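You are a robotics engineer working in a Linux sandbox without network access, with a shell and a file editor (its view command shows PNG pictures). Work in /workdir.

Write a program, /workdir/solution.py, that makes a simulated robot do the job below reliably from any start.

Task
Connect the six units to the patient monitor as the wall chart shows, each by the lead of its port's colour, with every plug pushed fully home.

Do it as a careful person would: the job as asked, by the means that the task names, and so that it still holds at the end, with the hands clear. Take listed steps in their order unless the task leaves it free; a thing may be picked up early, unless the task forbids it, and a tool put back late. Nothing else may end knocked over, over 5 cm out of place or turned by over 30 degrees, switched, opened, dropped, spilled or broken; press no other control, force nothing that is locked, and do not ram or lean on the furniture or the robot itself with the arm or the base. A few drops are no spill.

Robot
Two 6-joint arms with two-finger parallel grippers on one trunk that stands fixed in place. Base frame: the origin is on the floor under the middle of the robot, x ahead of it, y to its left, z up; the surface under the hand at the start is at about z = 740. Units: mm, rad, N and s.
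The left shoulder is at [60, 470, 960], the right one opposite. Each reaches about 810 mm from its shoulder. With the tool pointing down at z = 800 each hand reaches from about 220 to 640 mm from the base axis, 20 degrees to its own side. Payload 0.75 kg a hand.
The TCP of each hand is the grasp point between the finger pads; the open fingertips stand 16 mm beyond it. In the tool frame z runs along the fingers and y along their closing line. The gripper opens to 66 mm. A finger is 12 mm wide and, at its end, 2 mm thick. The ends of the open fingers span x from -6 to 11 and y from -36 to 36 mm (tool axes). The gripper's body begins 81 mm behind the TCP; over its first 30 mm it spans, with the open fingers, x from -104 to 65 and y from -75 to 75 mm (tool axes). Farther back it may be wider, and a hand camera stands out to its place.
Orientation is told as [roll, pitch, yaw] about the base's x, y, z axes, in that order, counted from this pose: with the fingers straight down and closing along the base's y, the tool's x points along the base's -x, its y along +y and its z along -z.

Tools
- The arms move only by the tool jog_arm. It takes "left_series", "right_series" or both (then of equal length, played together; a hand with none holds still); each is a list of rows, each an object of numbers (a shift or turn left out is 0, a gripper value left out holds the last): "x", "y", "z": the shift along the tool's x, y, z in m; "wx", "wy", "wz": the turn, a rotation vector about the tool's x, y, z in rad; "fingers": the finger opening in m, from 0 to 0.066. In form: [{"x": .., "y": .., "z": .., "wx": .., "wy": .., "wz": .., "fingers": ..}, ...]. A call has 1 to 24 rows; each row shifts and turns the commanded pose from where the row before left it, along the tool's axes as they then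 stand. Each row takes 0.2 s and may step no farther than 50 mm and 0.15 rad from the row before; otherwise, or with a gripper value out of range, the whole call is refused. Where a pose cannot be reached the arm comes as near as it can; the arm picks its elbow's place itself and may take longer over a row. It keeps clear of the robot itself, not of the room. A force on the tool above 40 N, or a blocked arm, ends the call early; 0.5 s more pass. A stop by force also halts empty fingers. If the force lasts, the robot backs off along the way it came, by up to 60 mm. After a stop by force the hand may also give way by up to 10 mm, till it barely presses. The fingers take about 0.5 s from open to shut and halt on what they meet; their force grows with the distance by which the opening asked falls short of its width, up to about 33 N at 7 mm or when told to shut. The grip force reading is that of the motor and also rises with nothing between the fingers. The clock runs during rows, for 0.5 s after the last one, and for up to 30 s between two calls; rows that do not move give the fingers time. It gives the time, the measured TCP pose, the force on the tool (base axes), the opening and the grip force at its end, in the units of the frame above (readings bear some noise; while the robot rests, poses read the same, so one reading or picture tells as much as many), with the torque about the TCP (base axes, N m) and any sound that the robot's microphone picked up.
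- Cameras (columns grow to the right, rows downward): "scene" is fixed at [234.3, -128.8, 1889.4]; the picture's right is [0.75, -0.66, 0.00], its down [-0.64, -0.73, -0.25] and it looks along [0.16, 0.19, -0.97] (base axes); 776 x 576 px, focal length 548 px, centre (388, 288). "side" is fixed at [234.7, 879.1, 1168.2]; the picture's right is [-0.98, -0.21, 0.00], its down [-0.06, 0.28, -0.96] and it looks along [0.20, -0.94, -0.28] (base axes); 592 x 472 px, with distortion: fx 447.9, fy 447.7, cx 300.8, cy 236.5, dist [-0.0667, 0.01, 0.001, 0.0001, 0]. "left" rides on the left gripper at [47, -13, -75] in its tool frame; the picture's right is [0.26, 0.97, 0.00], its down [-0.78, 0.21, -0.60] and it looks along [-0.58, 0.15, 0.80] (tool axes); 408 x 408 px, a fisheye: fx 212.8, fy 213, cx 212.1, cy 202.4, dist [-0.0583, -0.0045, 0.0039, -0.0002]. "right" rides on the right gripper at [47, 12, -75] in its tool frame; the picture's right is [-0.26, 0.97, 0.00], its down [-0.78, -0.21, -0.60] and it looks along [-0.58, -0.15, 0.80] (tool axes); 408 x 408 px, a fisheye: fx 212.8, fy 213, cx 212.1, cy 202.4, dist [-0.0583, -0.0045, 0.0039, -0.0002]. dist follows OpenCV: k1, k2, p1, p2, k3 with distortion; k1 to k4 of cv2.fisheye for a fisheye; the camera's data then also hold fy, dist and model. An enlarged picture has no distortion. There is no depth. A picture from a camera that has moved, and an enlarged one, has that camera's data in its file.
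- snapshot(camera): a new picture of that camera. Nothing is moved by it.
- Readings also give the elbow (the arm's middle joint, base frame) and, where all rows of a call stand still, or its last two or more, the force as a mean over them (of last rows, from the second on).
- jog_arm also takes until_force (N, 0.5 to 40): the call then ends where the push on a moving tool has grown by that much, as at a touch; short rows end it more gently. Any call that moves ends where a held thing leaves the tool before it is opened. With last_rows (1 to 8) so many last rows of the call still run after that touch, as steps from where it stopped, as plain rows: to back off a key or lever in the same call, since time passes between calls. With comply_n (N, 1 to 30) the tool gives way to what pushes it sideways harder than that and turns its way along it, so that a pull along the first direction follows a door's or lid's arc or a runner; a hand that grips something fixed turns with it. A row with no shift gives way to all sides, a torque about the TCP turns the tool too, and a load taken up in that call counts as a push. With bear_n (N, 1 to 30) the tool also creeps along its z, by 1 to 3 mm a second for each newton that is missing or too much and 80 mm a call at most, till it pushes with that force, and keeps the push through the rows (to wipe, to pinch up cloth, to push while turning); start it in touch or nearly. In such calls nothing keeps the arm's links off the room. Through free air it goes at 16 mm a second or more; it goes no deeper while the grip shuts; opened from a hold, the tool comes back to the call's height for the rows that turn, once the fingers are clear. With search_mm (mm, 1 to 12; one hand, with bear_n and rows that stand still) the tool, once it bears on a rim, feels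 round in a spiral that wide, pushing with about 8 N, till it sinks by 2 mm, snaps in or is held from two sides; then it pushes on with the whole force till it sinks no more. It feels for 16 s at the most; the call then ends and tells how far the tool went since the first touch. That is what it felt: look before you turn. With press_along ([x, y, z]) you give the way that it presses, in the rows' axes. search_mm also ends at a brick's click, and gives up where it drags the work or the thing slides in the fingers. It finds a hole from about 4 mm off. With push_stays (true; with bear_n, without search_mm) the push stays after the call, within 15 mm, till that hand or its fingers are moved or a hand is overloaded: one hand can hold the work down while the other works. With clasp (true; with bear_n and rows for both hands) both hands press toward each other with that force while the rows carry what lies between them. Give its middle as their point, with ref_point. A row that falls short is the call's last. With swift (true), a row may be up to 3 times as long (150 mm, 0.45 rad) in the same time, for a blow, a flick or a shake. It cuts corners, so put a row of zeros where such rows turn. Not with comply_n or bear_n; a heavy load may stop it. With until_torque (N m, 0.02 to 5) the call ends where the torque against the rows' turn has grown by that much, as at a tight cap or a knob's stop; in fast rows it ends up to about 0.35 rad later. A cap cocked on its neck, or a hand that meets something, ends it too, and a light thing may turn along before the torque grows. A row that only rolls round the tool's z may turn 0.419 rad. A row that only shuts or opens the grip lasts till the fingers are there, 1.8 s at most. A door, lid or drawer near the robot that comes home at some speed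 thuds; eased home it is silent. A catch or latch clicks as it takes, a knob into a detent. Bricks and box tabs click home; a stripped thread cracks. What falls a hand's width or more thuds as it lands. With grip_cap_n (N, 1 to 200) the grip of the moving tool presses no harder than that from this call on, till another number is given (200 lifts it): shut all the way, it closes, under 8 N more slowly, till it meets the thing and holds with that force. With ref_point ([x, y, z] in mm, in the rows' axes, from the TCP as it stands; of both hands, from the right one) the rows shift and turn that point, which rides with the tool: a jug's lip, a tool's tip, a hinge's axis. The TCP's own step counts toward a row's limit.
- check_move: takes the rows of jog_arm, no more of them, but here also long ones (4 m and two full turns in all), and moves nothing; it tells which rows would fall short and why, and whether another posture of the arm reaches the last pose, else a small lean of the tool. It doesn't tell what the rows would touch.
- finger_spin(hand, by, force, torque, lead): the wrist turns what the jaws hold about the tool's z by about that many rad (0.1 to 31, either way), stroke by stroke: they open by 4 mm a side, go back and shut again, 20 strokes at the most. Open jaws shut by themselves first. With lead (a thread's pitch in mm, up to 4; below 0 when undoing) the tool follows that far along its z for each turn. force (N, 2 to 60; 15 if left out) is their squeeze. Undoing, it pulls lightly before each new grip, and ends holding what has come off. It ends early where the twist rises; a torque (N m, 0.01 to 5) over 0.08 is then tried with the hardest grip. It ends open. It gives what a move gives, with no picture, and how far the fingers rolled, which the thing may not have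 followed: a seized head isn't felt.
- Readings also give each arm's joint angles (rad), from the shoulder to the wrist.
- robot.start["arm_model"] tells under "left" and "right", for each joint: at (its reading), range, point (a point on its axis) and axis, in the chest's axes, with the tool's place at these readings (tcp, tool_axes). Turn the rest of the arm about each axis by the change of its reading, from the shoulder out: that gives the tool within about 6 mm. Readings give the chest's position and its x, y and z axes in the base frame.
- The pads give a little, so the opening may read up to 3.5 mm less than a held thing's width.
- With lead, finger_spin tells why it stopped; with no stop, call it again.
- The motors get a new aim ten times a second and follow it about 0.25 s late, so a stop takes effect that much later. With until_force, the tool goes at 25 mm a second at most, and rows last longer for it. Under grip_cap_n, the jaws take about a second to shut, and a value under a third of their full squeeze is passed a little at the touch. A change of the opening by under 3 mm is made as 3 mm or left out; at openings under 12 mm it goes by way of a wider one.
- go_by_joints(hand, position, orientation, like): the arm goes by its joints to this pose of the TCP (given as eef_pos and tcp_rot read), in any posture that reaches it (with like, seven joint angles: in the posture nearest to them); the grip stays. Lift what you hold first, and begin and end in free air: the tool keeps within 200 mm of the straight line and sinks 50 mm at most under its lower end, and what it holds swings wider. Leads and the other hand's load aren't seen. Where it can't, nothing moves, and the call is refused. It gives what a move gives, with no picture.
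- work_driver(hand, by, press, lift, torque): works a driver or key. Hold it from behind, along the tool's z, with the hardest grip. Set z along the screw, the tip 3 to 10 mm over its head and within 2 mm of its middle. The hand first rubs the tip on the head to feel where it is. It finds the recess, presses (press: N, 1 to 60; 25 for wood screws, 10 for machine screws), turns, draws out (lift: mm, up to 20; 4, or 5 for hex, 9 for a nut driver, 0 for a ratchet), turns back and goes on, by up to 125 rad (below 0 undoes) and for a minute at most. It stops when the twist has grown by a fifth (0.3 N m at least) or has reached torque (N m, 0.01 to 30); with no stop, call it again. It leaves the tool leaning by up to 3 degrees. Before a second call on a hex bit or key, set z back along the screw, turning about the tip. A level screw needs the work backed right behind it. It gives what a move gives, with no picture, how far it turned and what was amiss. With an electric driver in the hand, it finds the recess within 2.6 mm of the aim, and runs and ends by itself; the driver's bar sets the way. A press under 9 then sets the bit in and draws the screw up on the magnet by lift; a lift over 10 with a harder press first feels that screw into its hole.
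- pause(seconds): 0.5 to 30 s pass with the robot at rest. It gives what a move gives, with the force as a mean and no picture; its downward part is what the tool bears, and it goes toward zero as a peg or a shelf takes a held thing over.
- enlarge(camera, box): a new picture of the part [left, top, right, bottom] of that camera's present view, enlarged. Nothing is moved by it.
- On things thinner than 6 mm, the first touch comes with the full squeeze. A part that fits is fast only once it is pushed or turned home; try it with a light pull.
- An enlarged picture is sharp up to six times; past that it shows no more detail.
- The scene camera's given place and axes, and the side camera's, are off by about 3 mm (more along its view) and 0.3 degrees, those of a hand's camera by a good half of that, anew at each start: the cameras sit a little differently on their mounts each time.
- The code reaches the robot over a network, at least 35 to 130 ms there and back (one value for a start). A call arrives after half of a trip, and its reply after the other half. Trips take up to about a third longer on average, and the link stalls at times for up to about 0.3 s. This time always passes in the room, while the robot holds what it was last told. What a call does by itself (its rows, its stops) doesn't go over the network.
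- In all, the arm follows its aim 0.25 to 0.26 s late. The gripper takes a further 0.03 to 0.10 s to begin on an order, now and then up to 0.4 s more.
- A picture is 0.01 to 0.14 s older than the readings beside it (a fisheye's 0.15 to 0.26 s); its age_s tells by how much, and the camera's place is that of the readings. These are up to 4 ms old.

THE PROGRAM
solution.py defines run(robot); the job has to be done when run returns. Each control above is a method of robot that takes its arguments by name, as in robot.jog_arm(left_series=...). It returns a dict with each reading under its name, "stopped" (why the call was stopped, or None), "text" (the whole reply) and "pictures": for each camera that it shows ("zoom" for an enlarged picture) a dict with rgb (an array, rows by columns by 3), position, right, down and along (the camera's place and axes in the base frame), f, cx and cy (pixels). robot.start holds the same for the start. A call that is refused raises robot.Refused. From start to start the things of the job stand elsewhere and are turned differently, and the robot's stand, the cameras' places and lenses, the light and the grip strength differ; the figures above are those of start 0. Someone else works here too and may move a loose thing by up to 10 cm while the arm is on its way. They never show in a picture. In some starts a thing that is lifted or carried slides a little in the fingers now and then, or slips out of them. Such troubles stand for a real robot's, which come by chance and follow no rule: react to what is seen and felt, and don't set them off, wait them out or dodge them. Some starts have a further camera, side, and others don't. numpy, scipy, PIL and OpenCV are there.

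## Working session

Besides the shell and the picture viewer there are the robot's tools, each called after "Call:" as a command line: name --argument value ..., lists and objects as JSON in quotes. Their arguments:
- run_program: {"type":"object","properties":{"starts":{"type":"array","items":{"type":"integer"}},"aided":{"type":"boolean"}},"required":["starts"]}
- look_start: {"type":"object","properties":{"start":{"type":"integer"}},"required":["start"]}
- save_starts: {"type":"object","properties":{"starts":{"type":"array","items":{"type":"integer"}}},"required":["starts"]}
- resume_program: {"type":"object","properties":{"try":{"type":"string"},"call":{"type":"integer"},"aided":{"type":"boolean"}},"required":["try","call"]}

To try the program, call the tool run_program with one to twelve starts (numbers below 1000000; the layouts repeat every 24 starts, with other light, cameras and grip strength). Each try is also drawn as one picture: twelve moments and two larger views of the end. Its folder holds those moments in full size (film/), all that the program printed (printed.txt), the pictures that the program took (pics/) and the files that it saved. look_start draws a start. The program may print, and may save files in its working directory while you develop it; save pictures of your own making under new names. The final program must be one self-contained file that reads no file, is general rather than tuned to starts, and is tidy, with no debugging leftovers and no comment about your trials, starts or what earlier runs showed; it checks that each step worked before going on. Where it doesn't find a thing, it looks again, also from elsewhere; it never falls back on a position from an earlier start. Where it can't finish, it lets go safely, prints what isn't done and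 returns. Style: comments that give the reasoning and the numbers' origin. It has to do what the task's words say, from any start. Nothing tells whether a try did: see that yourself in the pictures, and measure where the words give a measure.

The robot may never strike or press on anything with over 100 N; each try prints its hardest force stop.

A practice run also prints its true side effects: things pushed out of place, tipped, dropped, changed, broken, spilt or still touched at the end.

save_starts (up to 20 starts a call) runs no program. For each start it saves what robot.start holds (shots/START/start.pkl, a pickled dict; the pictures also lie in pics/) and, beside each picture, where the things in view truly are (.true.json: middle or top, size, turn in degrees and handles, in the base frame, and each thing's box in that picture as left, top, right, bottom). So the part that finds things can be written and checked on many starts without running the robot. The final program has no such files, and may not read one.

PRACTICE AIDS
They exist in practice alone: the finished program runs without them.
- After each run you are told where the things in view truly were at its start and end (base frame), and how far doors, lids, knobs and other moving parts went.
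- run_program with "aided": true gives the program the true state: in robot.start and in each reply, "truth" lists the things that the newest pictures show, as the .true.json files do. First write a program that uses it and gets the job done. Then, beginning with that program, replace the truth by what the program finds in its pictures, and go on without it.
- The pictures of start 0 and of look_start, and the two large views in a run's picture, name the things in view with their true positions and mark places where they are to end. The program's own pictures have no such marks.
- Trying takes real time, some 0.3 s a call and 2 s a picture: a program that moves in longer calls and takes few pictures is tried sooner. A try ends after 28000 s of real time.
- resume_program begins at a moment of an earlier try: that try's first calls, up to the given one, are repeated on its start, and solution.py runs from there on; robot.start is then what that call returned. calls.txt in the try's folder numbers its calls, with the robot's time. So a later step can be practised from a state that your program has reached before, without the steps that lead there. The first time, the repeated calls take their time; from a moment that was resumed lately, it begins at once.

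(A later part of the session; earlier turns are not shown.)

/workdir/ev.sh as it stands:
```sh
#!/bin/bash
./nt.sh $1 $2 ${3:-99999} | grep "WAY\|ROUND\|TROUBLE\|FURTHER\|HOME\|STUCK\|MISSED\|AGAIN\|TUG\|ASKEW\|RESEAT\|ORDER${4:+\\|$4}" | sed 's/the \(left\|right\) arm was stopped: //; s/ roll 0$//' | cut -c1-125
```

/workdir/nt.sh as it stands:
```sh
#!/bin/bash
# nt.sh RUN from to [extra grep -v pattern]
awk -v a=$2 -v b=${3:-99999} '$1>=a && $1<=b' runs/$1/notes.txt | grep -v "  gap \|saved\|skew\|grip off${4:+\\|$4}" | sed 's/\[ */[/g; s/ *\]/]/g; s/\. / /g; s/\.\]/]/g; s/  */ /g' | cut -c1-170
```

```bash
cd /workdir; cat exp/e18.py; for s in 198 222 150 194 201 153 157 206 161 214 166 30; do echo "== $s"; ./ev.sh 049_start$s 0 99999 "STEPWISE\|pieces\|shut\|SIDE\|TWIN"; done
```

```text
def together(B,c):
    a,b=sorted(B.locate(c),key=lambda T:-T[0,3])
    d=apply(inv(level(a)),b[:3,3]);s=np.sign(d[1]);g=Grip(0,False,0,3)
    p0=along(level(a),0,-s*19);p1=along(level(a),0,d[1]-s*21)
    ws=[w for w,_ in B.grasps(p0,[g,g._replace(flipped=True)],B.arms_for(a[:3,3])) if w.arm.follow(w.q,[w.grip.pose(p1,B.table)])]
    if not ws: return note('cannot push',c)
    w=ws[0];A=w.arm;B.travel(A,w.q,opening=0);A.glide(raised(w.grip.pose(p0,B.table),10),rest=2);A.creep(w.grip.pose(p0,B.table))
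    A.glide(w.grip.pose(p1,B.table),stride=6,rest=2);A.glide(raised(A.pose,50),rest=2)
    P=B.locate(c)
    if len(P)<2: return note('one only',c)
    a,b=sorted(P,key=lambda T:-T[0,3]);note('ROUND twin at',c,apply(inv(level(a)),b[:3,3]).round(1))
    w=B.way(c,a,'monitor');note('ROUND',w and np.round(w.grip))
    if not w: return
    B.task=c,'monitor';B.grasp(c,B.hover(c,a,w),w);note('HOME grasped');B.inspect(w.arm,c);B.let_go(w.arm)
def main(robot):
    B=Job(robot);B.prepare();B.find_leads()
    B.insist(B.unlink)
    save(B)
    for y in (200,-200)[::int(B.busy.side)]: B.overlook(y)
    note('ORDER looked')
    for c in ('black','red'): B.attempt(together,B,c)
== 198
77 pieces yellow [5935, 0, 0]
83 pieces orange [5075, 0, 0, 0]
87 ORDER looked
== 222
75 pieces yellow [4595, 0]
81 pieces orange [3075, 2341, 0, 0]
83 ROUND orange aloft [444 156 747 -2 2 -80] left [0 0 20 6] [345 136 88]
90 shut 16.8 of 20.6 6.5
112 ORDER looked
== 150
76 pieces yellow [6307, 0]
82 pieces orange [3074, 2832, 0, 0]
84 ROUND orange aloft [445 155 747 -1 2 -81] left [0 0 20 6] [346 135 88]
91 shut 19.7 of 20.6 6.5
121 ORDER looked
165 TROUBLE no loose red plug was found
== 194
86 pieces yellow [4229, 1875, 0, 0]
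91 pieces orange [5725, 2, 0, 0]
93 ROUND yellow aloft [330 -110 746 -3 -1 128] right [20 0 0 6] [396 -151 -81]
102 shut 16.9 of 18.0 6.5
126 ORDER looked
147 TROUBLE out of reach
== 201
82 pieces yellow [4451, 0, 0]
87 pieces orange [3290, 3186, 0, 0]
89 ROUND orange aloft [421 -16 747 -2 -0 -64] right [0 0 12 6] [466 -260 -78]
96 shut 17.2 of 19.8 6.5
123 ORDER looked
146 ROUND twin at black [13.8 -19.5 5.3]
146 ROUND [20 0 0 6]
153 shut 16.8 of 18.0 6.5
153 HOME grasped
== 153
82 pieces yellow [4428, 0]
87 pieces orange [3149, 3037, 0, 0]
89 ROUND orange aloft [421 -16 746 -2 -0 -64] right [0 0 12 6] [443 -244 -78]
95 shut 16.8 of 19.8 6.5
123 ORDER looked
136 ROUND twin at black [17.3 -17.6 -0]
136 ROUND [20 0 0 6]
149 STEPWISE None [2.4 1.1 -0.3 -0.4 0.5 0.1]
150 shut 16.8 of 18.0 6.5
150 HOME grasped
== 157
79 pieces yellow [5856, 0, 0, 0]
84 pieces orange [5020, 1398, 134, 41]
89 ORDER looked
== 206
79 pieces yellow [3749, 2322, 0, 0]
84 pieces orange [5957, 0, 0, 0]
86 ROUND yellow aloft [311 -36 744 -2 -2 85] left [20 1 0 6] [325 218 107]
96 shut 16.8 of 18.0 6.5
118 ORDER looked
159 ROUND twin at red [6.7 18.7 -3.2]
159 ROUND [0 0 12 6]
166 TROUBLE stopped (left hand): the force on the tool passed its limit at 47 N (the readings are from after the stop); the c
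== 161
82 pieces yellow [4354, 0]
92 pieces orange [2538, 1529, 1495, 86]
96 ORDER looked
132 TROUBLE no loose red plug was found
== 214
78 pieces yellow [5756, 0]
83 pieces orange [3442, 1629, 0, 0]
85 ROUND orange aloft [424 172 748 -1 1 -59] left [45 0 0 6] [461 -106 -71]
93 shut 16.9 of 18.0 6.5
113 ORDER looked
140 ROUND twin at black [22 -17.9 0.8]
140 ROUND [20 0 0 6]
147 shut 16.9 of 18.0 6.5
147 HOME grasped
178 ROUND twin at red [12.7 17.4 3.3]
178 ROUND [45 0 0 1]
185 TROUBLE stopped (left hand): the force on the tool passed its limit at 40 N (the readings are from after the stop); the c
== 166
76 pieces yellow [5598, 0]
81 pieces orange [3364, 1709, 0, 0]
83 ROUND orange aloft [424 172 748 -2 1 -59] left [45 0 0 6] [461 -106 -71]
91 shut 16.9 of 18.0 6.5
111 ORDER looked
137 ROUND twin at black [140.4 -99.9 -8.8]
137 ROUND [20 0 0 6]
144 shut 16.6 of 18.0 6.5
144 HOME grasped
172 ROUND twin at red [-9.4 -19.5 -8.7]
172 ROUND [20 0 27 6]
178 TROUBLE a move of the left arm was refused: it found no way there; nothing moved
== 30
77 pieces yellow [4684, 0]
83 pieces orange [3248, 2343, 0, 0]
85 ROUND orange aloft [443 156 746 -0 2 -80] left [0 0 20 6] [345 136 88]
92 shut 17.0 of 20.6 6.5
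114 ORDER looked
```

```bash
cd /workdir && cat src/m6_ways.py
```

```text
from m5_scene import *

# ---------------------------------------------------------------- finding plugs, and ways to move them
RELEASE_OPENING = 28.  # clear of the neighbours on the monitor, 36 mm away
STANDOFF = 55.         # from this high over a plug the camera sees it clear of the fingers
LIFT = 18.             # clears other plugs; lifted higher, a short lead would draw its other plug in under the held one
OVER_CABLE = 5.        # fingertips this high pass over a lying cable
HIGH_GRIP = 6.5        # a plug rides up by about 3 mm when the hand pivots on it
PAD = np.array([5., 0, 8])  # the middle of what the pads touch of a plug, in the tool frame
HANG = 330.            # so far a short lead hangs down from one of its plugs
GAP = 25.              # between tip and device while the port is sighted
# The middle of a carry: mm away from the devices, mm up, and the share of the turn that is made by then.
DETOURS = (0, 0, .3), (0, 0, .5), (45, 5, .5), (45, 5, .9), (45, 5, .1), (0, 70, .5), (100, 30, .5)
# q: the posture over the plug; spot: where to set it down on the way, if at all; then: the grip that takes it on from
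# there, unless it is let go.
Way = collections.namedtuple('Way', 'arm grip q spot then', defaults=(None, None))


def fingertips(opening):
    return lattice((0, 10), (-opening / 2 - 2, opening / 2 + 2), [15.5])


def underside(plug):
    return plug[2, 3] - np.abs(plug[2, :3]) @ (BODY - 2) - 2


class Grip(collections.namedtuple('Grip', 'tilt flipped across clear')):
    """The hand leans back by tilt degrees, towards the cable or (flipped) the tip, and is rolled against the plug by
    across degrees. The fingertips stay clear mm over the table."""

    @property
    def width(self):
        return 2 * (np.abs(turn([np.radians(self.across), 0, 0])[1]) @ (BODY - 2) + 2)

    def leaning(self, plug):
        return rolled(plug, np.radians(self.across))

    def opening(self, plug):
        """With more than 6 mm to spare on each side, the fingers would gather up cables. A hand that leans aside opens
        less, as its lower finger meets the table, and one that has to stay over a cable slips in closely."""
        return self.width + (7 if self.clear >= OVER_CABLE else 12 if abs(self.leaning(plug)[2, 1]) < .12 else 9)

    def pose(self, plug, table):
        """The middle of the pads on the middle of the body, as far down on it as the table allows."""
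        leaning, tips = self.leaning(plug), fingertips(self.opening(plug))
        R = Rotation.from_euler('yz', [-self.tilt, 180 * self.flipped], degrees=True).as_matrix() @ DOWN
        tool = leaning @ frame(R, [-.8 - (R @ PAD)[0], 0, 1 - BODY[2] - (tips @ R.T)[:, 2].min()])
        lean = abs(leaning[2, 1])  # the lower finger rises as it shuts, and the upper one must not pass over the plug
        lowest = min(table, underside(plug)) + min(self.clear - 4.5 * lean, max(8 - 23 * lean, -2.5))
        return shifted(tool, max(0, lowest - apply(tool, tips)[:, 2].min()) * leaning[:3, 2] / leaning[2, 2])


def acrosses(colour, plug, to_port):
    """How to roll the hand against a plug: square to it if the hand then leans by 30 degrees at most, else over its
    corners. A keyed plug fits no port if held by its broad faces, onto which it rolls from 35 degrees on."""
    roll = np.degrees(roll_of(plug))
    options = [across for across in (0, 90, -90) if abs(roll + across) <= 30]
    if not options or abs(roll + options[0]) >= 12:
        leans = [0] if colour in ROUND else (45, 38, 30, 15, 0)[2 * (abs(roll) < 45):]
        options += [np.copysign(lean, roll) - roll for lean in leans if lean < abs(roll)]
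    return [across for across in options if abs(across) < 28 or colour in ROUND or not to_port]


def plugging_grips(colour, plug, name):
    """The hand stands 104 mm out towards the tall monitor, so it must lean back by 43 degrees there; from 48 degrees
    on its camera would touch the table. The units are low and allow a steeper hand."""
    return [Grip(tilt, False, across, 1) for across in acrosses(colour, plug, True)
            for tilt in ([45] if name == 'monitor' else (45, 35, 25))]


def shifting_grips(colour, plug, to_port=False):
    """Any grip will do for laying a plug elsewhere. Those that lean aside reach plugs close to the robot's stand."""
    options = acrosses(colour, plug, to_port)
    aside = [first + more for first in options[:1] for more in (-12, 12, -20, 20, -28, 28)
             if abs(np.degrees(roll_of(plug)) + first + more) < 33 and (colour in ROUND or abs(first + more) < 29 or not to_port)]
    leans = [*itertools.product(options, (20, 0, 45, -25)), *itertools.product(aside, (0, 30))]
    return [Grip(tilt, flipped, across, HIGH_GRIP) for across, tilt in leans for flipped in (False, True)[:2 - to_port]]


def off_pads(held):
    """How far the hand is rolled against a plug that it holds."""
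    pads = held[1, :3] * np.sign(np.cross(held[1, :3], -held[2, :3])[0])  # the way round that leaves the hand on top
    return np.arctan2(pads[2], pads[1])


def squared(held, most):
    """A held plug's frame, rolled towards the pads until it is at most so many rad off them."""
    return rolled(held, off_pads(held) - np.clip(off_pads(held), -most, most))


def for_port(colour, held):
    return squared(held, 0 if colour in ROUND else np.pi)


def plug_points(colour):
    return np.array([[BODY[0] + TIP[colour], 0, 0], [BODY[0], 9, -7], [BODY[0], -9, -7], [-BODY[0] - RELIEF, 0, -3]])


def depth_in(corners, T):
    """How far a place lies within the outline of some points, seen from above; below 0 outside."""
    return cv2.pointPolygonTest(cv2.convexHull(np.float32(corners)[:, :2].copy()), T[:2, 3].tolist(), True)


def swung(T, angle):
    return [T @ upright([0, 0, 0], side * angle) for side in (-1, 1)]


class Leads(Bench):
    """What is known of the plugs, and the ways in which they can be moved."""

    def __init__(self, robot):
        super().__init__(robot)
        self.survey = None  # the latest whole picture of the table
        self.loose = {colour: [] for colour in COLOURS}  # each lead's loose plugs, as last seen
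        self.rounds = collections.Counter()              # how often each lead has been tried since a plug went in

    def floor(self):
        """The bench's frame, at the height of a lying plug's middle."""
        return upright([*self.bench[:2, 3], self.table + BODY[2]], yaw_of(self.bench))

    def side(self, colour):
        return np.sign(self.devices[colour][1, 3] - self.bench[1, 3])

    def outward(self, colour, T):
        """How far a place lies from the monitor's middle, towards the side of a lead's unit."""
        return self.side(colour) * apply(inv(self.bench), T[:3, 3])[1]

    def heading(self, colour, plug):
        """How far a plug is turned from the ports. A lead starts out pointing to its unit's side, so a plug that points
        at the robot is taken to have come round by that side; turned on instead of back, it would twist its lead."""
        return self.side(colour) + wrap(yaw_of(plug) - yaw_of(self.bench) - self.side(colour))

    def arc(self, colour):
        """The corners of the area over which a connected lead hangs."""
        depth = 150 if colour in SHORT else 130
        return [apply(self.port(colour, name), [x, 0, 0]) for name in (colour, 'monitor') for x in (0, -depth)]

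    def arcs(self):
        return [self.arc(colour) for colour in self.colours if len(self.seats(colour)) == 2]

    def under_cables(self, P, width):
        """Whether points lie under the cable of a plug that is in: it stands out straight, in the air, for 110 mm."""
        return np.any([np.zeros(P.shape[:-1])] + [(np.abs(apply(inv(along(T, -40)), P)) < [55, width, 99]).all(-1)
                                                  for T in self.seats()], 0)

    def off_table(self, view, P):
        """Points that cannot show a loose plug: behind a device or a plug that is in, beyond the devices, past the
        table's ends, or under the robot's stand."""
        x, y, _ = np.moveaxis(apply(inv(self.floor()), P), -1, 0)
        return (self.hidden(view, P) | self.behind_seats(view, P) | (x > 40) | (np.abs(y) > 538)
                | (crosses_box(apply(STAND[0], view.eye), apply(STAND[0], P), [0, 0, 0], STAND[1]) < 1))

    def overlook(self, y, back=150):
        """Takes a whole picture from so far back of the ports; the steeper it is, the nearer to the robot it sees."""
        target = apply(self.floor(), [-60, np.clip(y, -450, 450), 0])
        self.survey = self.face(target, [-back - 30, -40, 300], [-back + 30, 40, 360]).view()

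    def spot_plugs(self, colour, fits):
        """Adds to fits the plugs that the survey hints at and an enlargement bears out, and takes the best of them
        for the lead's loose plugs. Gives how many of these are still missing or in doubt."""
        def sure():
            return [fit.pose for fit in fits if fit.share > .84]

        def new(T, others, gap):
            return len(others) < wanted and all(norm((T - other)[:2, 3]) > gap for other in others)

        wanted = 2 - len(self.seats(colour))
        middle = apply(self.floor(), [-190, apply(inv(self.floor()), self.survey.eye)[1], 0])
        for hint in find_shapes(self.survey, PLUG_SHAPE, colour, middle, 300, self.off_table):
            if new(hint, sure(), 25):
                view = self.busy.view(hint[:3, 3], 75)
                for guess in find_shapes(view, PLUG_SHAPE, colour, hint[:3, 3], 105, self.off_table)[:3]:
                    if new(guess, sure(), 15):
                        fit = fit_loose(view, colour, guess, self.off_table)
                        note('  fit', colour, fit.hits, '%.2f' % fit.share, eul(fit.pose).round().astype(int).tolist())  # DEV
                        if fit.share > .55 and fit.hits > 55 and new(fit.pose, sure(), 15):
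                            fits.append(fit)
        plugs = []
        for fit in sorted(fits, key=lambda fit: -fit.share):
            plugs += [fit.pose] * new(fit.pose, plugs, 15)
        self.loose[colour] = plugs or self.loose[colour]
        return wanted - len(sure())

    def locate(self, colour):
        """The lead's loose plugs; they are looked for where they were last seen, then all along the table."""
        floor, fits = self.floor(), []
        expected = np.mean([(inv(floor) @ T)[1, 3] for T in self.loose[colour] or [self.devices[colour]]])
        elsewhere = sorted((-420, -250, -80, 80, 250, 420), key=lambda y: abs(y - expected))
        for count, y in enumerate(2 * [expected] + elsewhere):
            self.overlook(y, (150, 60)[count % 2])
            if not self.spot_plugs(colour, fits) or count >= 2 and any(fit.share > .84 for fit in fits):
                break
        if not fits:
            raise Trouble(f'no loose {colour} plug was found')
        return self.loose[colour]

    def grasps(self, plug, grips, arms):
        """(way, the plug in the tool frame) wherever the open hand can go down on the plug."""
        plug = raised(plug, max(0, self.table - underside(plug)))
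        for grip, arm in itertools.product(grips, arms):
            tool = grip.pose(plug, self.table)
            for q in arm.postures(tool):
                free = self.free(arm, 0, opening=grip.opening(plug))
                bent = abs(q[4]) > .15 and q[2] > .45  # the elbow then has 4 mm of reach left
                path = bent and free(q[None])[0] and arm.follow(q, [raised(tool, STANDOFF)])
                if path and free(np.array(path)).all():
                    yield Way(arm, grip, path[-1]), inv(tool) @ plug

    def overhang(self, colour, plug):
        """How far a loose lead's loop, 150 mm behind its plug, would hang over the table's front edge, which runs
        280 mm or more before the monitor. From there it would pull the other plug down."""
        return max(0, -280 - apply(inv(self.floor()) @ plug, [-150, 0, 0])[0]) * (not self.seats(colour))

    def carry_path(self, arm, colour, q, held, goal, onward, leeway=0.):
        """Postures that take a held plug level and low to goal, from where it can go on to onward; or None.

        A lead's first plug, if it is bound for a unit and points that way, goes along the table before it turns in, so
        that its cable is not drawn across the second plug. No detour takes that one farther from the first than the two
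        ends of its way do.
        """
        ends = arm.postures(onward[-1] @ inv(held))
        room = self.free(arm, 0, opening=2 * BODY[1] + 6, leeway=leeway)  # enough to let go
        if not ends or not room(np.array(ends)).any():
            return None
        start, floor = forward(arm.hand, q) @ held, self.floor()
        angle, points = self.heading(colour, goal) - self.heading(colour, start), apply(held, plug_points(colour))
        angles = [angle] * int(abs(angle) < 4.5) + [angle - 2 * np.pi * np.sign(angle)] * int(abs(angle) > 3.3)
        middle = (start + goal)[:3, 3] / 2
        detours = [(middle - away * floor[:3, 0] + [0, 0, up], share) for away, up, share in DETOURS]
        (x, y, _), (_, y_goal, _) = apply(inv(floor), np.array([start, goal])[:, :3, 3])
        if not self.seats(colour) and abs(y_goal) > MONITOR[1][1] and (y_goal - y) * (start[:3, 0] @ floor[:3, 1]) > 40:
            detours[:0] = [(apply(floor, [min(x + nearer, -80), y_goal, LIFT + 5]), share)
                           for share in (.4, .15, .8) for nearer in (30, 0, 70)]
        vias = []
        for angle in angles:
            vias += sorted((upright(point, yaw_of(start) + share * angle) for point, share in detours
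                            if max(share, 1 - share) * abs(angle) < 3), key=lambda via: self.overhang(colour, via))
        for via in vias:
            if any(norm(via[:3, 3] - T[:3, 3]) > max(180, *norm(np.array([start, goal])[:, :3, 3] - T[:3, 3])) + 10
                   for T in self.seats(colour)):
                continue
            path = arm.follow(q, [via @ inv(held), goal @ inv(held)])
            rest = path and arm.follow(path[-1], [T @ inv(held) for T in onward])
            if (rest and min(abs(q[4]) for q in rest) > (.12 if leeway else .2) and room(np.array(rest)).all()
                    and self.free(arm, 15, [q, path[-1]], 2 * BODY[1], points, leeway)(np.array(path)).all()):
                return path

    def approaches(self, arm, held, colour, name):
        """For carry_path: the plug's pose for the look at a port, and its poses from there until it is in. For the
        look it is held so high that the camera sees the plate below it, and a little aside, as its cable is.
        With a round tip, the hand may lean towards its shoulder, and so reach 100 mm farther across."""
        held = for_port(colour, held)
        reach, eye = BODY[0] + TIP[colour], apply(inv(held), arm.mount[:3, 3])
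        rise = PLATE[1] / 2 + 5 + BODY[2] + (eye[2] + BODY[2]) * (BODY[0] + reach + GAP) / max(40, -eye[0] - BODY[0])
        for roll in np.radians((0, 15, 30, 45) if colour in ROUND else [0]):
< truncated lines 256-293 >
...[-570:571:30], np.radians(np.r_[-180:180:20]))
                 if -231 < x + dx < -39 and abs(y + dy) < 481 and abs(wrap(heading + yaw)) < 2]
        for seat in self.seats(colour):  # the lead is known to span its two ports, and to reach to where it is
            span = max(190, norm(seat[:3, 3] - port), norm((seat - plug)[:3, 3]) + 5)
            spots = [T for T in spots if norm((T - seat)[:3, 3]) < span]
        moves = np.array([(T - plug)[:3, 3] * [1, 1, 0] for T in spots])
        ahead, aside, _ = (moves @ level(plug)[:3, :3]).T
        natural = .005 * (aside + np.minimum(ahead, 0) * np.sign(heading) * (not self.seats(colour)))
        trailing = np.arctan2(aside * np.sign(natural), ahead) % (2 * np.pi) + .01
        natural = trailing * np.tanh(natural / trailing)
        strains = wrap(np.array([yaw_of(T) for T in spots]) - yaw_of(floor)) - heading - natural
        zones = np.array([apply(T, lattice(np.r_[-25:27 + TIP[colour]:3], np.r_[-21:22:3], [-3])) for T in spots])
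        vacated = (np.abs(apply(inv(along(level(plug), -15)), zones)) < [35, 14, 99]).all(-1)
        costs = (2500 * (self.survey.clutter(zones, colour) * ~vacated).mean(1) + .6 * norm(moves) + 70 * np.abs(strains)
                 + .3 * norm(plug[:3, 3] + moves - port) + [4 * self.overhang(colour, T) for T in spots])
        kept = 1 - np.minimum(.25, 55 / (norm(moves) + 1))
        costs += 300 * self.under_cables(plug[:3, 3] + [moves, kept[:, None] * moves], 25).sum(0)
        for arc, back in itertools.product(self.arcs(), (0, 40)):  # springing back, it would slip under that lead
            costs += 100 * ramp(np.array([depth_in(arc, along(T, -back)) for T in spots]), -25, 15)
        for twin in self.loose[colour]:
            beside = (twin - plug)[:3, 3] * [1, 1, 0]
            if norm(beside) > 15:  # neither onto the other plug, nor across its strand
                costs += 10 * np.maximum(0, 42 - norm(moves - beside))
                costs += 2 * np.maximum(0, moves @ unit(beside)) * (norm(beside) < 90)
        rests = [upright(plug[:3, 3] + share * move, yaw_of(plug) + share * angle + .15 * strain)
                 if abs(strain) < .45 else None for share, move, angle, strain in zip(kept, moves, natural, strains)]
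        return [(spots[i], rests[i]) for i in np.argsort(costs)]

    def holds(self, plug, grips, arms):
        """(way, the plug in the tool frame, the posture with the plug just lifted) for each arm's best grips."""
        grasps = [grasp for arm in arms for grasp in itertools.islice(self.grasps(plug, grips, [arm]), 8)]
        return [(way, held, nearest(way.arm.hand, raised(forward(way.arm.hand, way.q), LIFT - STANDOFF), way.q))
                for way, held in sorted(grasps, key=lambda grasp: grips.index(grasp[0].grip))]

    def way_to(self, colour, holds, spot):
        """The first of the holds by which the spot can be reached, or None."""
        return next((way._replace(spot=spot) for way, held, lifted in holds
                     if self.carry_path(way.arm, colour, lifted, *self.landing(colour, held, spot))), None)

    def takers(self, colour, name, leans=2):
        """The arms that can put a plug into a port."""
        plug = self.floor()
        squares = [inv(grip.pose(plug, self.table)) @ plug for grip in plugging_grips(colour, plug, name)]
        return [arm for arm in self.arms if any(
            self.carry_path(arm, colour, q, held, goal, onward) for square in squares
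            for held, goal, onward in itertools.islice(self.approaches(arm, square, colour, name), leans)
            for q in arm.postures(goal @ inv(held)))]

    def way_by_pivot(self, colour, plug, name, holds=None, beyond=-np.inf, leans=2):
        """A way to a spot where the hand pivots on the plug into a grip that takes it to its port; or None. The spot
        lies at least beyond mm out on the lead's side."""
        takers = self.takers(colour, name, leans)
        holds = holds or self.holds(plug, shifting_grips(colour, plug, True), takers)
        takers = [arm for arm in takers if any(way.arm is arm for way, _, _ in holds)]
        for spot in [T for T, _ in self.spots(colour, plug, name) if self.outward(colour, T) > beyond] if takers else ():
            arms = [arm for arm in takers
                    if all(any(self.ways_in(colour, T, name, [arm], leans)) for T in swung(spot, .06))]
            onward = sorted(self.ways_in(colour, spot, name, arms, leans), key=lambda option: option[0])
            for way, held, lifted in holds if onward else ():
                path = self.carry_path(way.arm, colour, lifted, *self.landing(colour, held, spot))
                for _, then in onward if path else ():
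                    pivot = then.arm is way.arm and way.arm.follow(
                        path[-1], [then.grip.pose(spot, self.table), forward(way.arm.hand, then.q)])
                    if (pivot and norm(pivot[-1] - then.q) < .1 and min(abs(q[4]) for q in pivot) > .15
                            and self.free(way.arm, 0, opening=RELEASE_OPENING)(np.array(pivot)).all()):
                        return way._replace(spot=spot, then=then.grip)
        return None

    def way_by_release(self, colour, plug, name, holds=None, least=0):
        """A way to a spot, least mm off or more, where the plug is let go, and where an arm that reaches its port can
        take it even if it swings by 25 degrees; or None. An arm that could grip it already, and yet found no way, is
        the last choice."""
        takers = self.takers(colour, name)
        if not holds:
            holds = self.holds(plug, shifting_grips(colour, plug), self.arms)
            takers = [arm for arm in takers if all(way.arm is not arm or way.grip.flipped for way, _, _ in holds)] or takers
        grips = [Grip(tilt, False, 0, HIGH_GRIP) for tilt in (20, 0, 45)]
        for spot, rest in self.spots(colour, plug, name) if holds else ():
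            if (rest is not None and norm((spot - plug)[:2, 3]) >= least
                    and all(any(self.grasps(T, grips, takers)) for T in swung(rest, .44) + [rest, spot])
                    and (way := self.way_to(colour, holds, spot))):
                return way
        return None

    def way(self, colour, plug, name):
        """The way that disturbs the lead least: straight in, else with a new grip on the way, else with the hand
        leaning far over, else by letting the plug go where a hand can take it better. One that keeps rolling onto its
        side is taken ever farther, so that its lead falls into another shape."""
        def way_in(leans):
            return min(self.ways_in(colour, plug, name, self.arms, leans), key=lambda option: option[0], default=[None])[-1]

        return (way_in(2) or self.way_by_pivot(colour, plug, name)
                or colour in ROUND and (way_in(4) or self.way_by_pivot(colour, plug, name, leans=4))
                or self.way_by_release(colour, plug, name, least=min(40 + 40 * self.rounds[colour], 160))
                or self.way_by_release(colour, plug, name, least=40))

    def runs_into_unit(self, colour):
        """Whether a lead's plugs point so that its loop must lie on top of a unit."""
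        points = np.reshape([apply(T, lattice(np.r_[-40:-191:-10], [0], [0])) for T in self.loose[colour]], (-1, 3))
        return any((np.abs(apply(inv(along(self.devices[name], 70)), points))[:, :2] < [40, HALF_WIDTH + 10]).all(1).any()
                   for name in self.colours)

    def way_off(self, colour):
        """(plug, way) that draws a loop off a unit: the nearer plug goes towards the robot and turns along the table."""
        plug = min(self.loose[colour], key=lambda T: T[:3, 3] @ self.bench[:3, 0])
        holds, spots = self.holds(plug, shifting_grips(colour, plug), self.arms), self.spots(colour, plug, colour)
        for gain, (spot, _) in itertools.product((100, 70, 40), spots):
            x, y, _ = (spot - plug)[:3, 3] @ self.bench[:3, :3]
            if (x < -gain and abs(y) < 65 and abs(self.heading(colour, spot)) < 1.6
                    and (way := self.way_to(colour, holds, spot))):
                return plug, way
        raise Trouble(f'the {colour} lead cannot be drawn off the unit that it lies on')

    def linked_plugs(self, colour):
        """A short lead's plugs, if it is linked with another loop: that crosses over one strand only, and so the lead
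        is seen in two pieces, each with a plug (of 1000 points). The plug of the longer, upper piece comes first."""
        plugs = self.locate(colour)
        middle = np.mean([apply(level(T), [-60, 0, -3]) for T in plugs], 0)
        view = self.face(middle, [-130, -40, 190], [-60, 40, 240]).view(middle, 100)
        P = middle + lattice(*2 * [np.linspace(-110, 110, 320)], [0]).reshape(320, 320, 3)
        seen = view.shows(P)
        lead = seen & (view.cover(P, colour) > .4)
        count, pieces = cv2.connectedComponents(np.uint8(lead | ~seen))
        sizes = np.bincount(pieces[lead], minlength=count)
        note('pieces', colour, sorted(sizes.tolist())[::-1][:4])  # DEV
        own = [sizes[pieces[norm((P - T[:3, 3])[..., :2]) < 6]].max(initial=0) for T in plugs]
        linked = (sizes > 700).sum() == (sizes > 180).sum() == 2 and len(set(own)) == len(own)
        return [plugs[i] for i in np.argsort(own)[::-1]] * int(linked)

    def path_aloft(self, arm, colour, q, held, spot):
        """Postures that lift a plug over its lead's bend until the lead hangs 100 mm clear, go on so that a loop slips
        off the lower plug, and then come down to a spot on a quarter circle round that plug, so that it tips over where
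        it has touched down; or None. High up, the hand has to lean away from its shoulder."""
        held, goal, _ = self.landing(colour, held, spot)
        start = forward(arm.hand, q) @ held
        heading = (self.heading(colour, start) + self.heading(colour, goal)) / 2
        poses = [self.floor() @ upright([np.clip(x, -200, -130), y, HANG + 100], heading)
                 for x, y, _ in apply(inv(self.floor()) @ start, [[-100, 0, 0], [-230, 0, 0]])]
        poses += [along(goal, -HANG, 0, HANG + 70)]
        poses += [along(goal, HANG * (np.sin(angle) - 1), 0, (HANG - 30) * np.cos(angle))
                  for angle in np.linspace(0, np.pi / 2, 7)]
        for lean in np.array([.4, .8, 1.2]) / HANG:
            turns = [lean * (T - goal)[2, 3] * unit(np.cross(T[:3, 3] - SHOULDER[arm.hand], [0, 0, 1])) for T in poses]
            path = arm.follow(q, [frame(turn(v) @ T[:3, :3], T[:3, 3]) @ inv(held) for v, T in zip(turns, poses)])
            if (path and min(abs(q[4]) for q in path) > .2
                    and self.free(arm, 15, [q, path[-1]], 2 * BODY[1])(np.array(path)).all()):
                return path

    def way_aloft(self, colour, plugs):
        """(plug, way, path) that lays a short lead out along the table, with both plugs on bare places, and that way
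        round in which its bend opens towards the ports."""
        def cost(spot):
            zones = apply(spot, lattice(np.r_[-24:37:4, 20 - HANG:140 - HANG:6], np.r_[-36:37:4], [-3]))
            return 3000 * self.survey.clutter(zones, colour).mean() + abs(self.outward(colour, along(spot, -130)) - 90)

        side = self.side(colour)
        self.overlook(60 * side)
        for plug, twin in zip(plugs, plugs[::-1]):
            towards = side if twin is plug else -np.sign(apply(inv(level(plug)), twin[:3, 3])[1])
            spots = [self.floor() @ upright([x, side * y + towards * 130, 0], towards * np.pi / 2)
                     for x, y in lattice(np.r_[-150:-89:20], np.r_[-80:181:20])]
            holds = self.holds(plug, [grip for grip in shifting_grips(colour, plug) if abs(grip.across) < 21], self.arms)
            for spot, (way, held, lifted) in itertools.product(sorted(spots, key=cost), holds):
                landing = self.landing(colour, held, spot)
                path = way.arm.postures(spot @ inv(held)) and self.path_aloft(way.arm, colour, lifted, held, spot)
                if path and self.carry_path(way.arm, colour, path[-1], *landing):
                    return plug, way._replace(spot=spot), path
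        raise Trouble(f'the {colour} lead cannot be lifted clear')

    def strands(self, colour, point):
        """Poses along the stretches of a lead's cable that lie on bare table within some 250 mm of a point."""
        def bare(view, T):
            zone = apply(T, lattice(np.r_[-12:13:3], np.r_[-15:16:2], [0]))
            return (view.clutter(apply(T, lattice(np.r_[-12:13:3], np.r_[-15:-5:2, 7:16:2], [0]))).mean() < .2
                    and all(view.cover(zone, other, .4).mean() < .08 for other, _ in self.home if other != colour))

        floor, strands = raised(self.floor(), 2.5 - BODY[2]), []
        y = np.clip(apply(inv(floor), point)[1], -330, 330)
        for dy in (0, -170, 170):
            self.overlook(y + dy)
            for middle in apply(floor, lattice((-90, -250), [y + dy], [0])):
                view = self.busy.view(middle, 90)
                found = find_shapes(view, CABLE_SHAPE, colour, middle, 105, self.off_table)
                strands += [raised(T, BODY[2] - 2.5) for T in found if bare(view, T)]
        self.overlook(y)
        return strands

    def way_by_cable(self, colour, plug, strands):
        """(strand, way) to draw a plug onto the open table by its cable. A cable can pull it, but hardly push it,
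        and only a short stretch is stiff enough to take it aside."""
        floor, seats = self.floor(), self.seats(colour)
        moves = lattice(np.r_[-120:241:20], np.r_[-160:161:20], [0]) @ floor[:3, :3].T
        x, y, _ = apply(inv(floor), plug[:3, 3] + moves).T
        zones = moves[:, None] + apply(level(plug), lattice(np.r_[-36:37:4], np.r_[-36:37:4], [-3]))
        costs = (1500 * self.survey.clutter(zones, colour).mean(1) + .3 * norm(moves) + 9 * np.maximum(0, 60 - norm(moves))
                 + 3 * np.maximum(0, np.abs(x + 135) - 35) + 3 * np.maximum(0, np.abs(y) - 400)
                 + 300 * self.under_cables(plug[:3, 3] + moves, 30) + self.rng.uniform(0, 60, len(moves)))
        for strand in sorted(strands, key=lambda T: norm((T - along(plug, -55))[:2, 3]))[:25]:
            holds = self.holds(strand, [grip._replace(clear=1.5) for grip in shifting_grips(colour, strand)], self.arms)
            towards = (plug - strand)[:3, 3]
            pushes = np.maximum(0, moves @ unit(towards)) + .5 * ramp(norm(towards), 70, 130) * norm(np.cross(moves, unit(towards)))
            for move in moves[np.argsort(costs + 2 * pushes)[:40 * bool(holds)]]:
                spot = shifted(strand, move)
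                if (all(norm((spot - T)[:3, 3]) < max(120, norm((strand - T)[:3, 3]) + 5) for T in seats)
                        and (way := self.way_to(colour, holds, spot))):
                    return strand, way
        raise Trouble(f'the {colour} lead cannot be taken by its cable')
```

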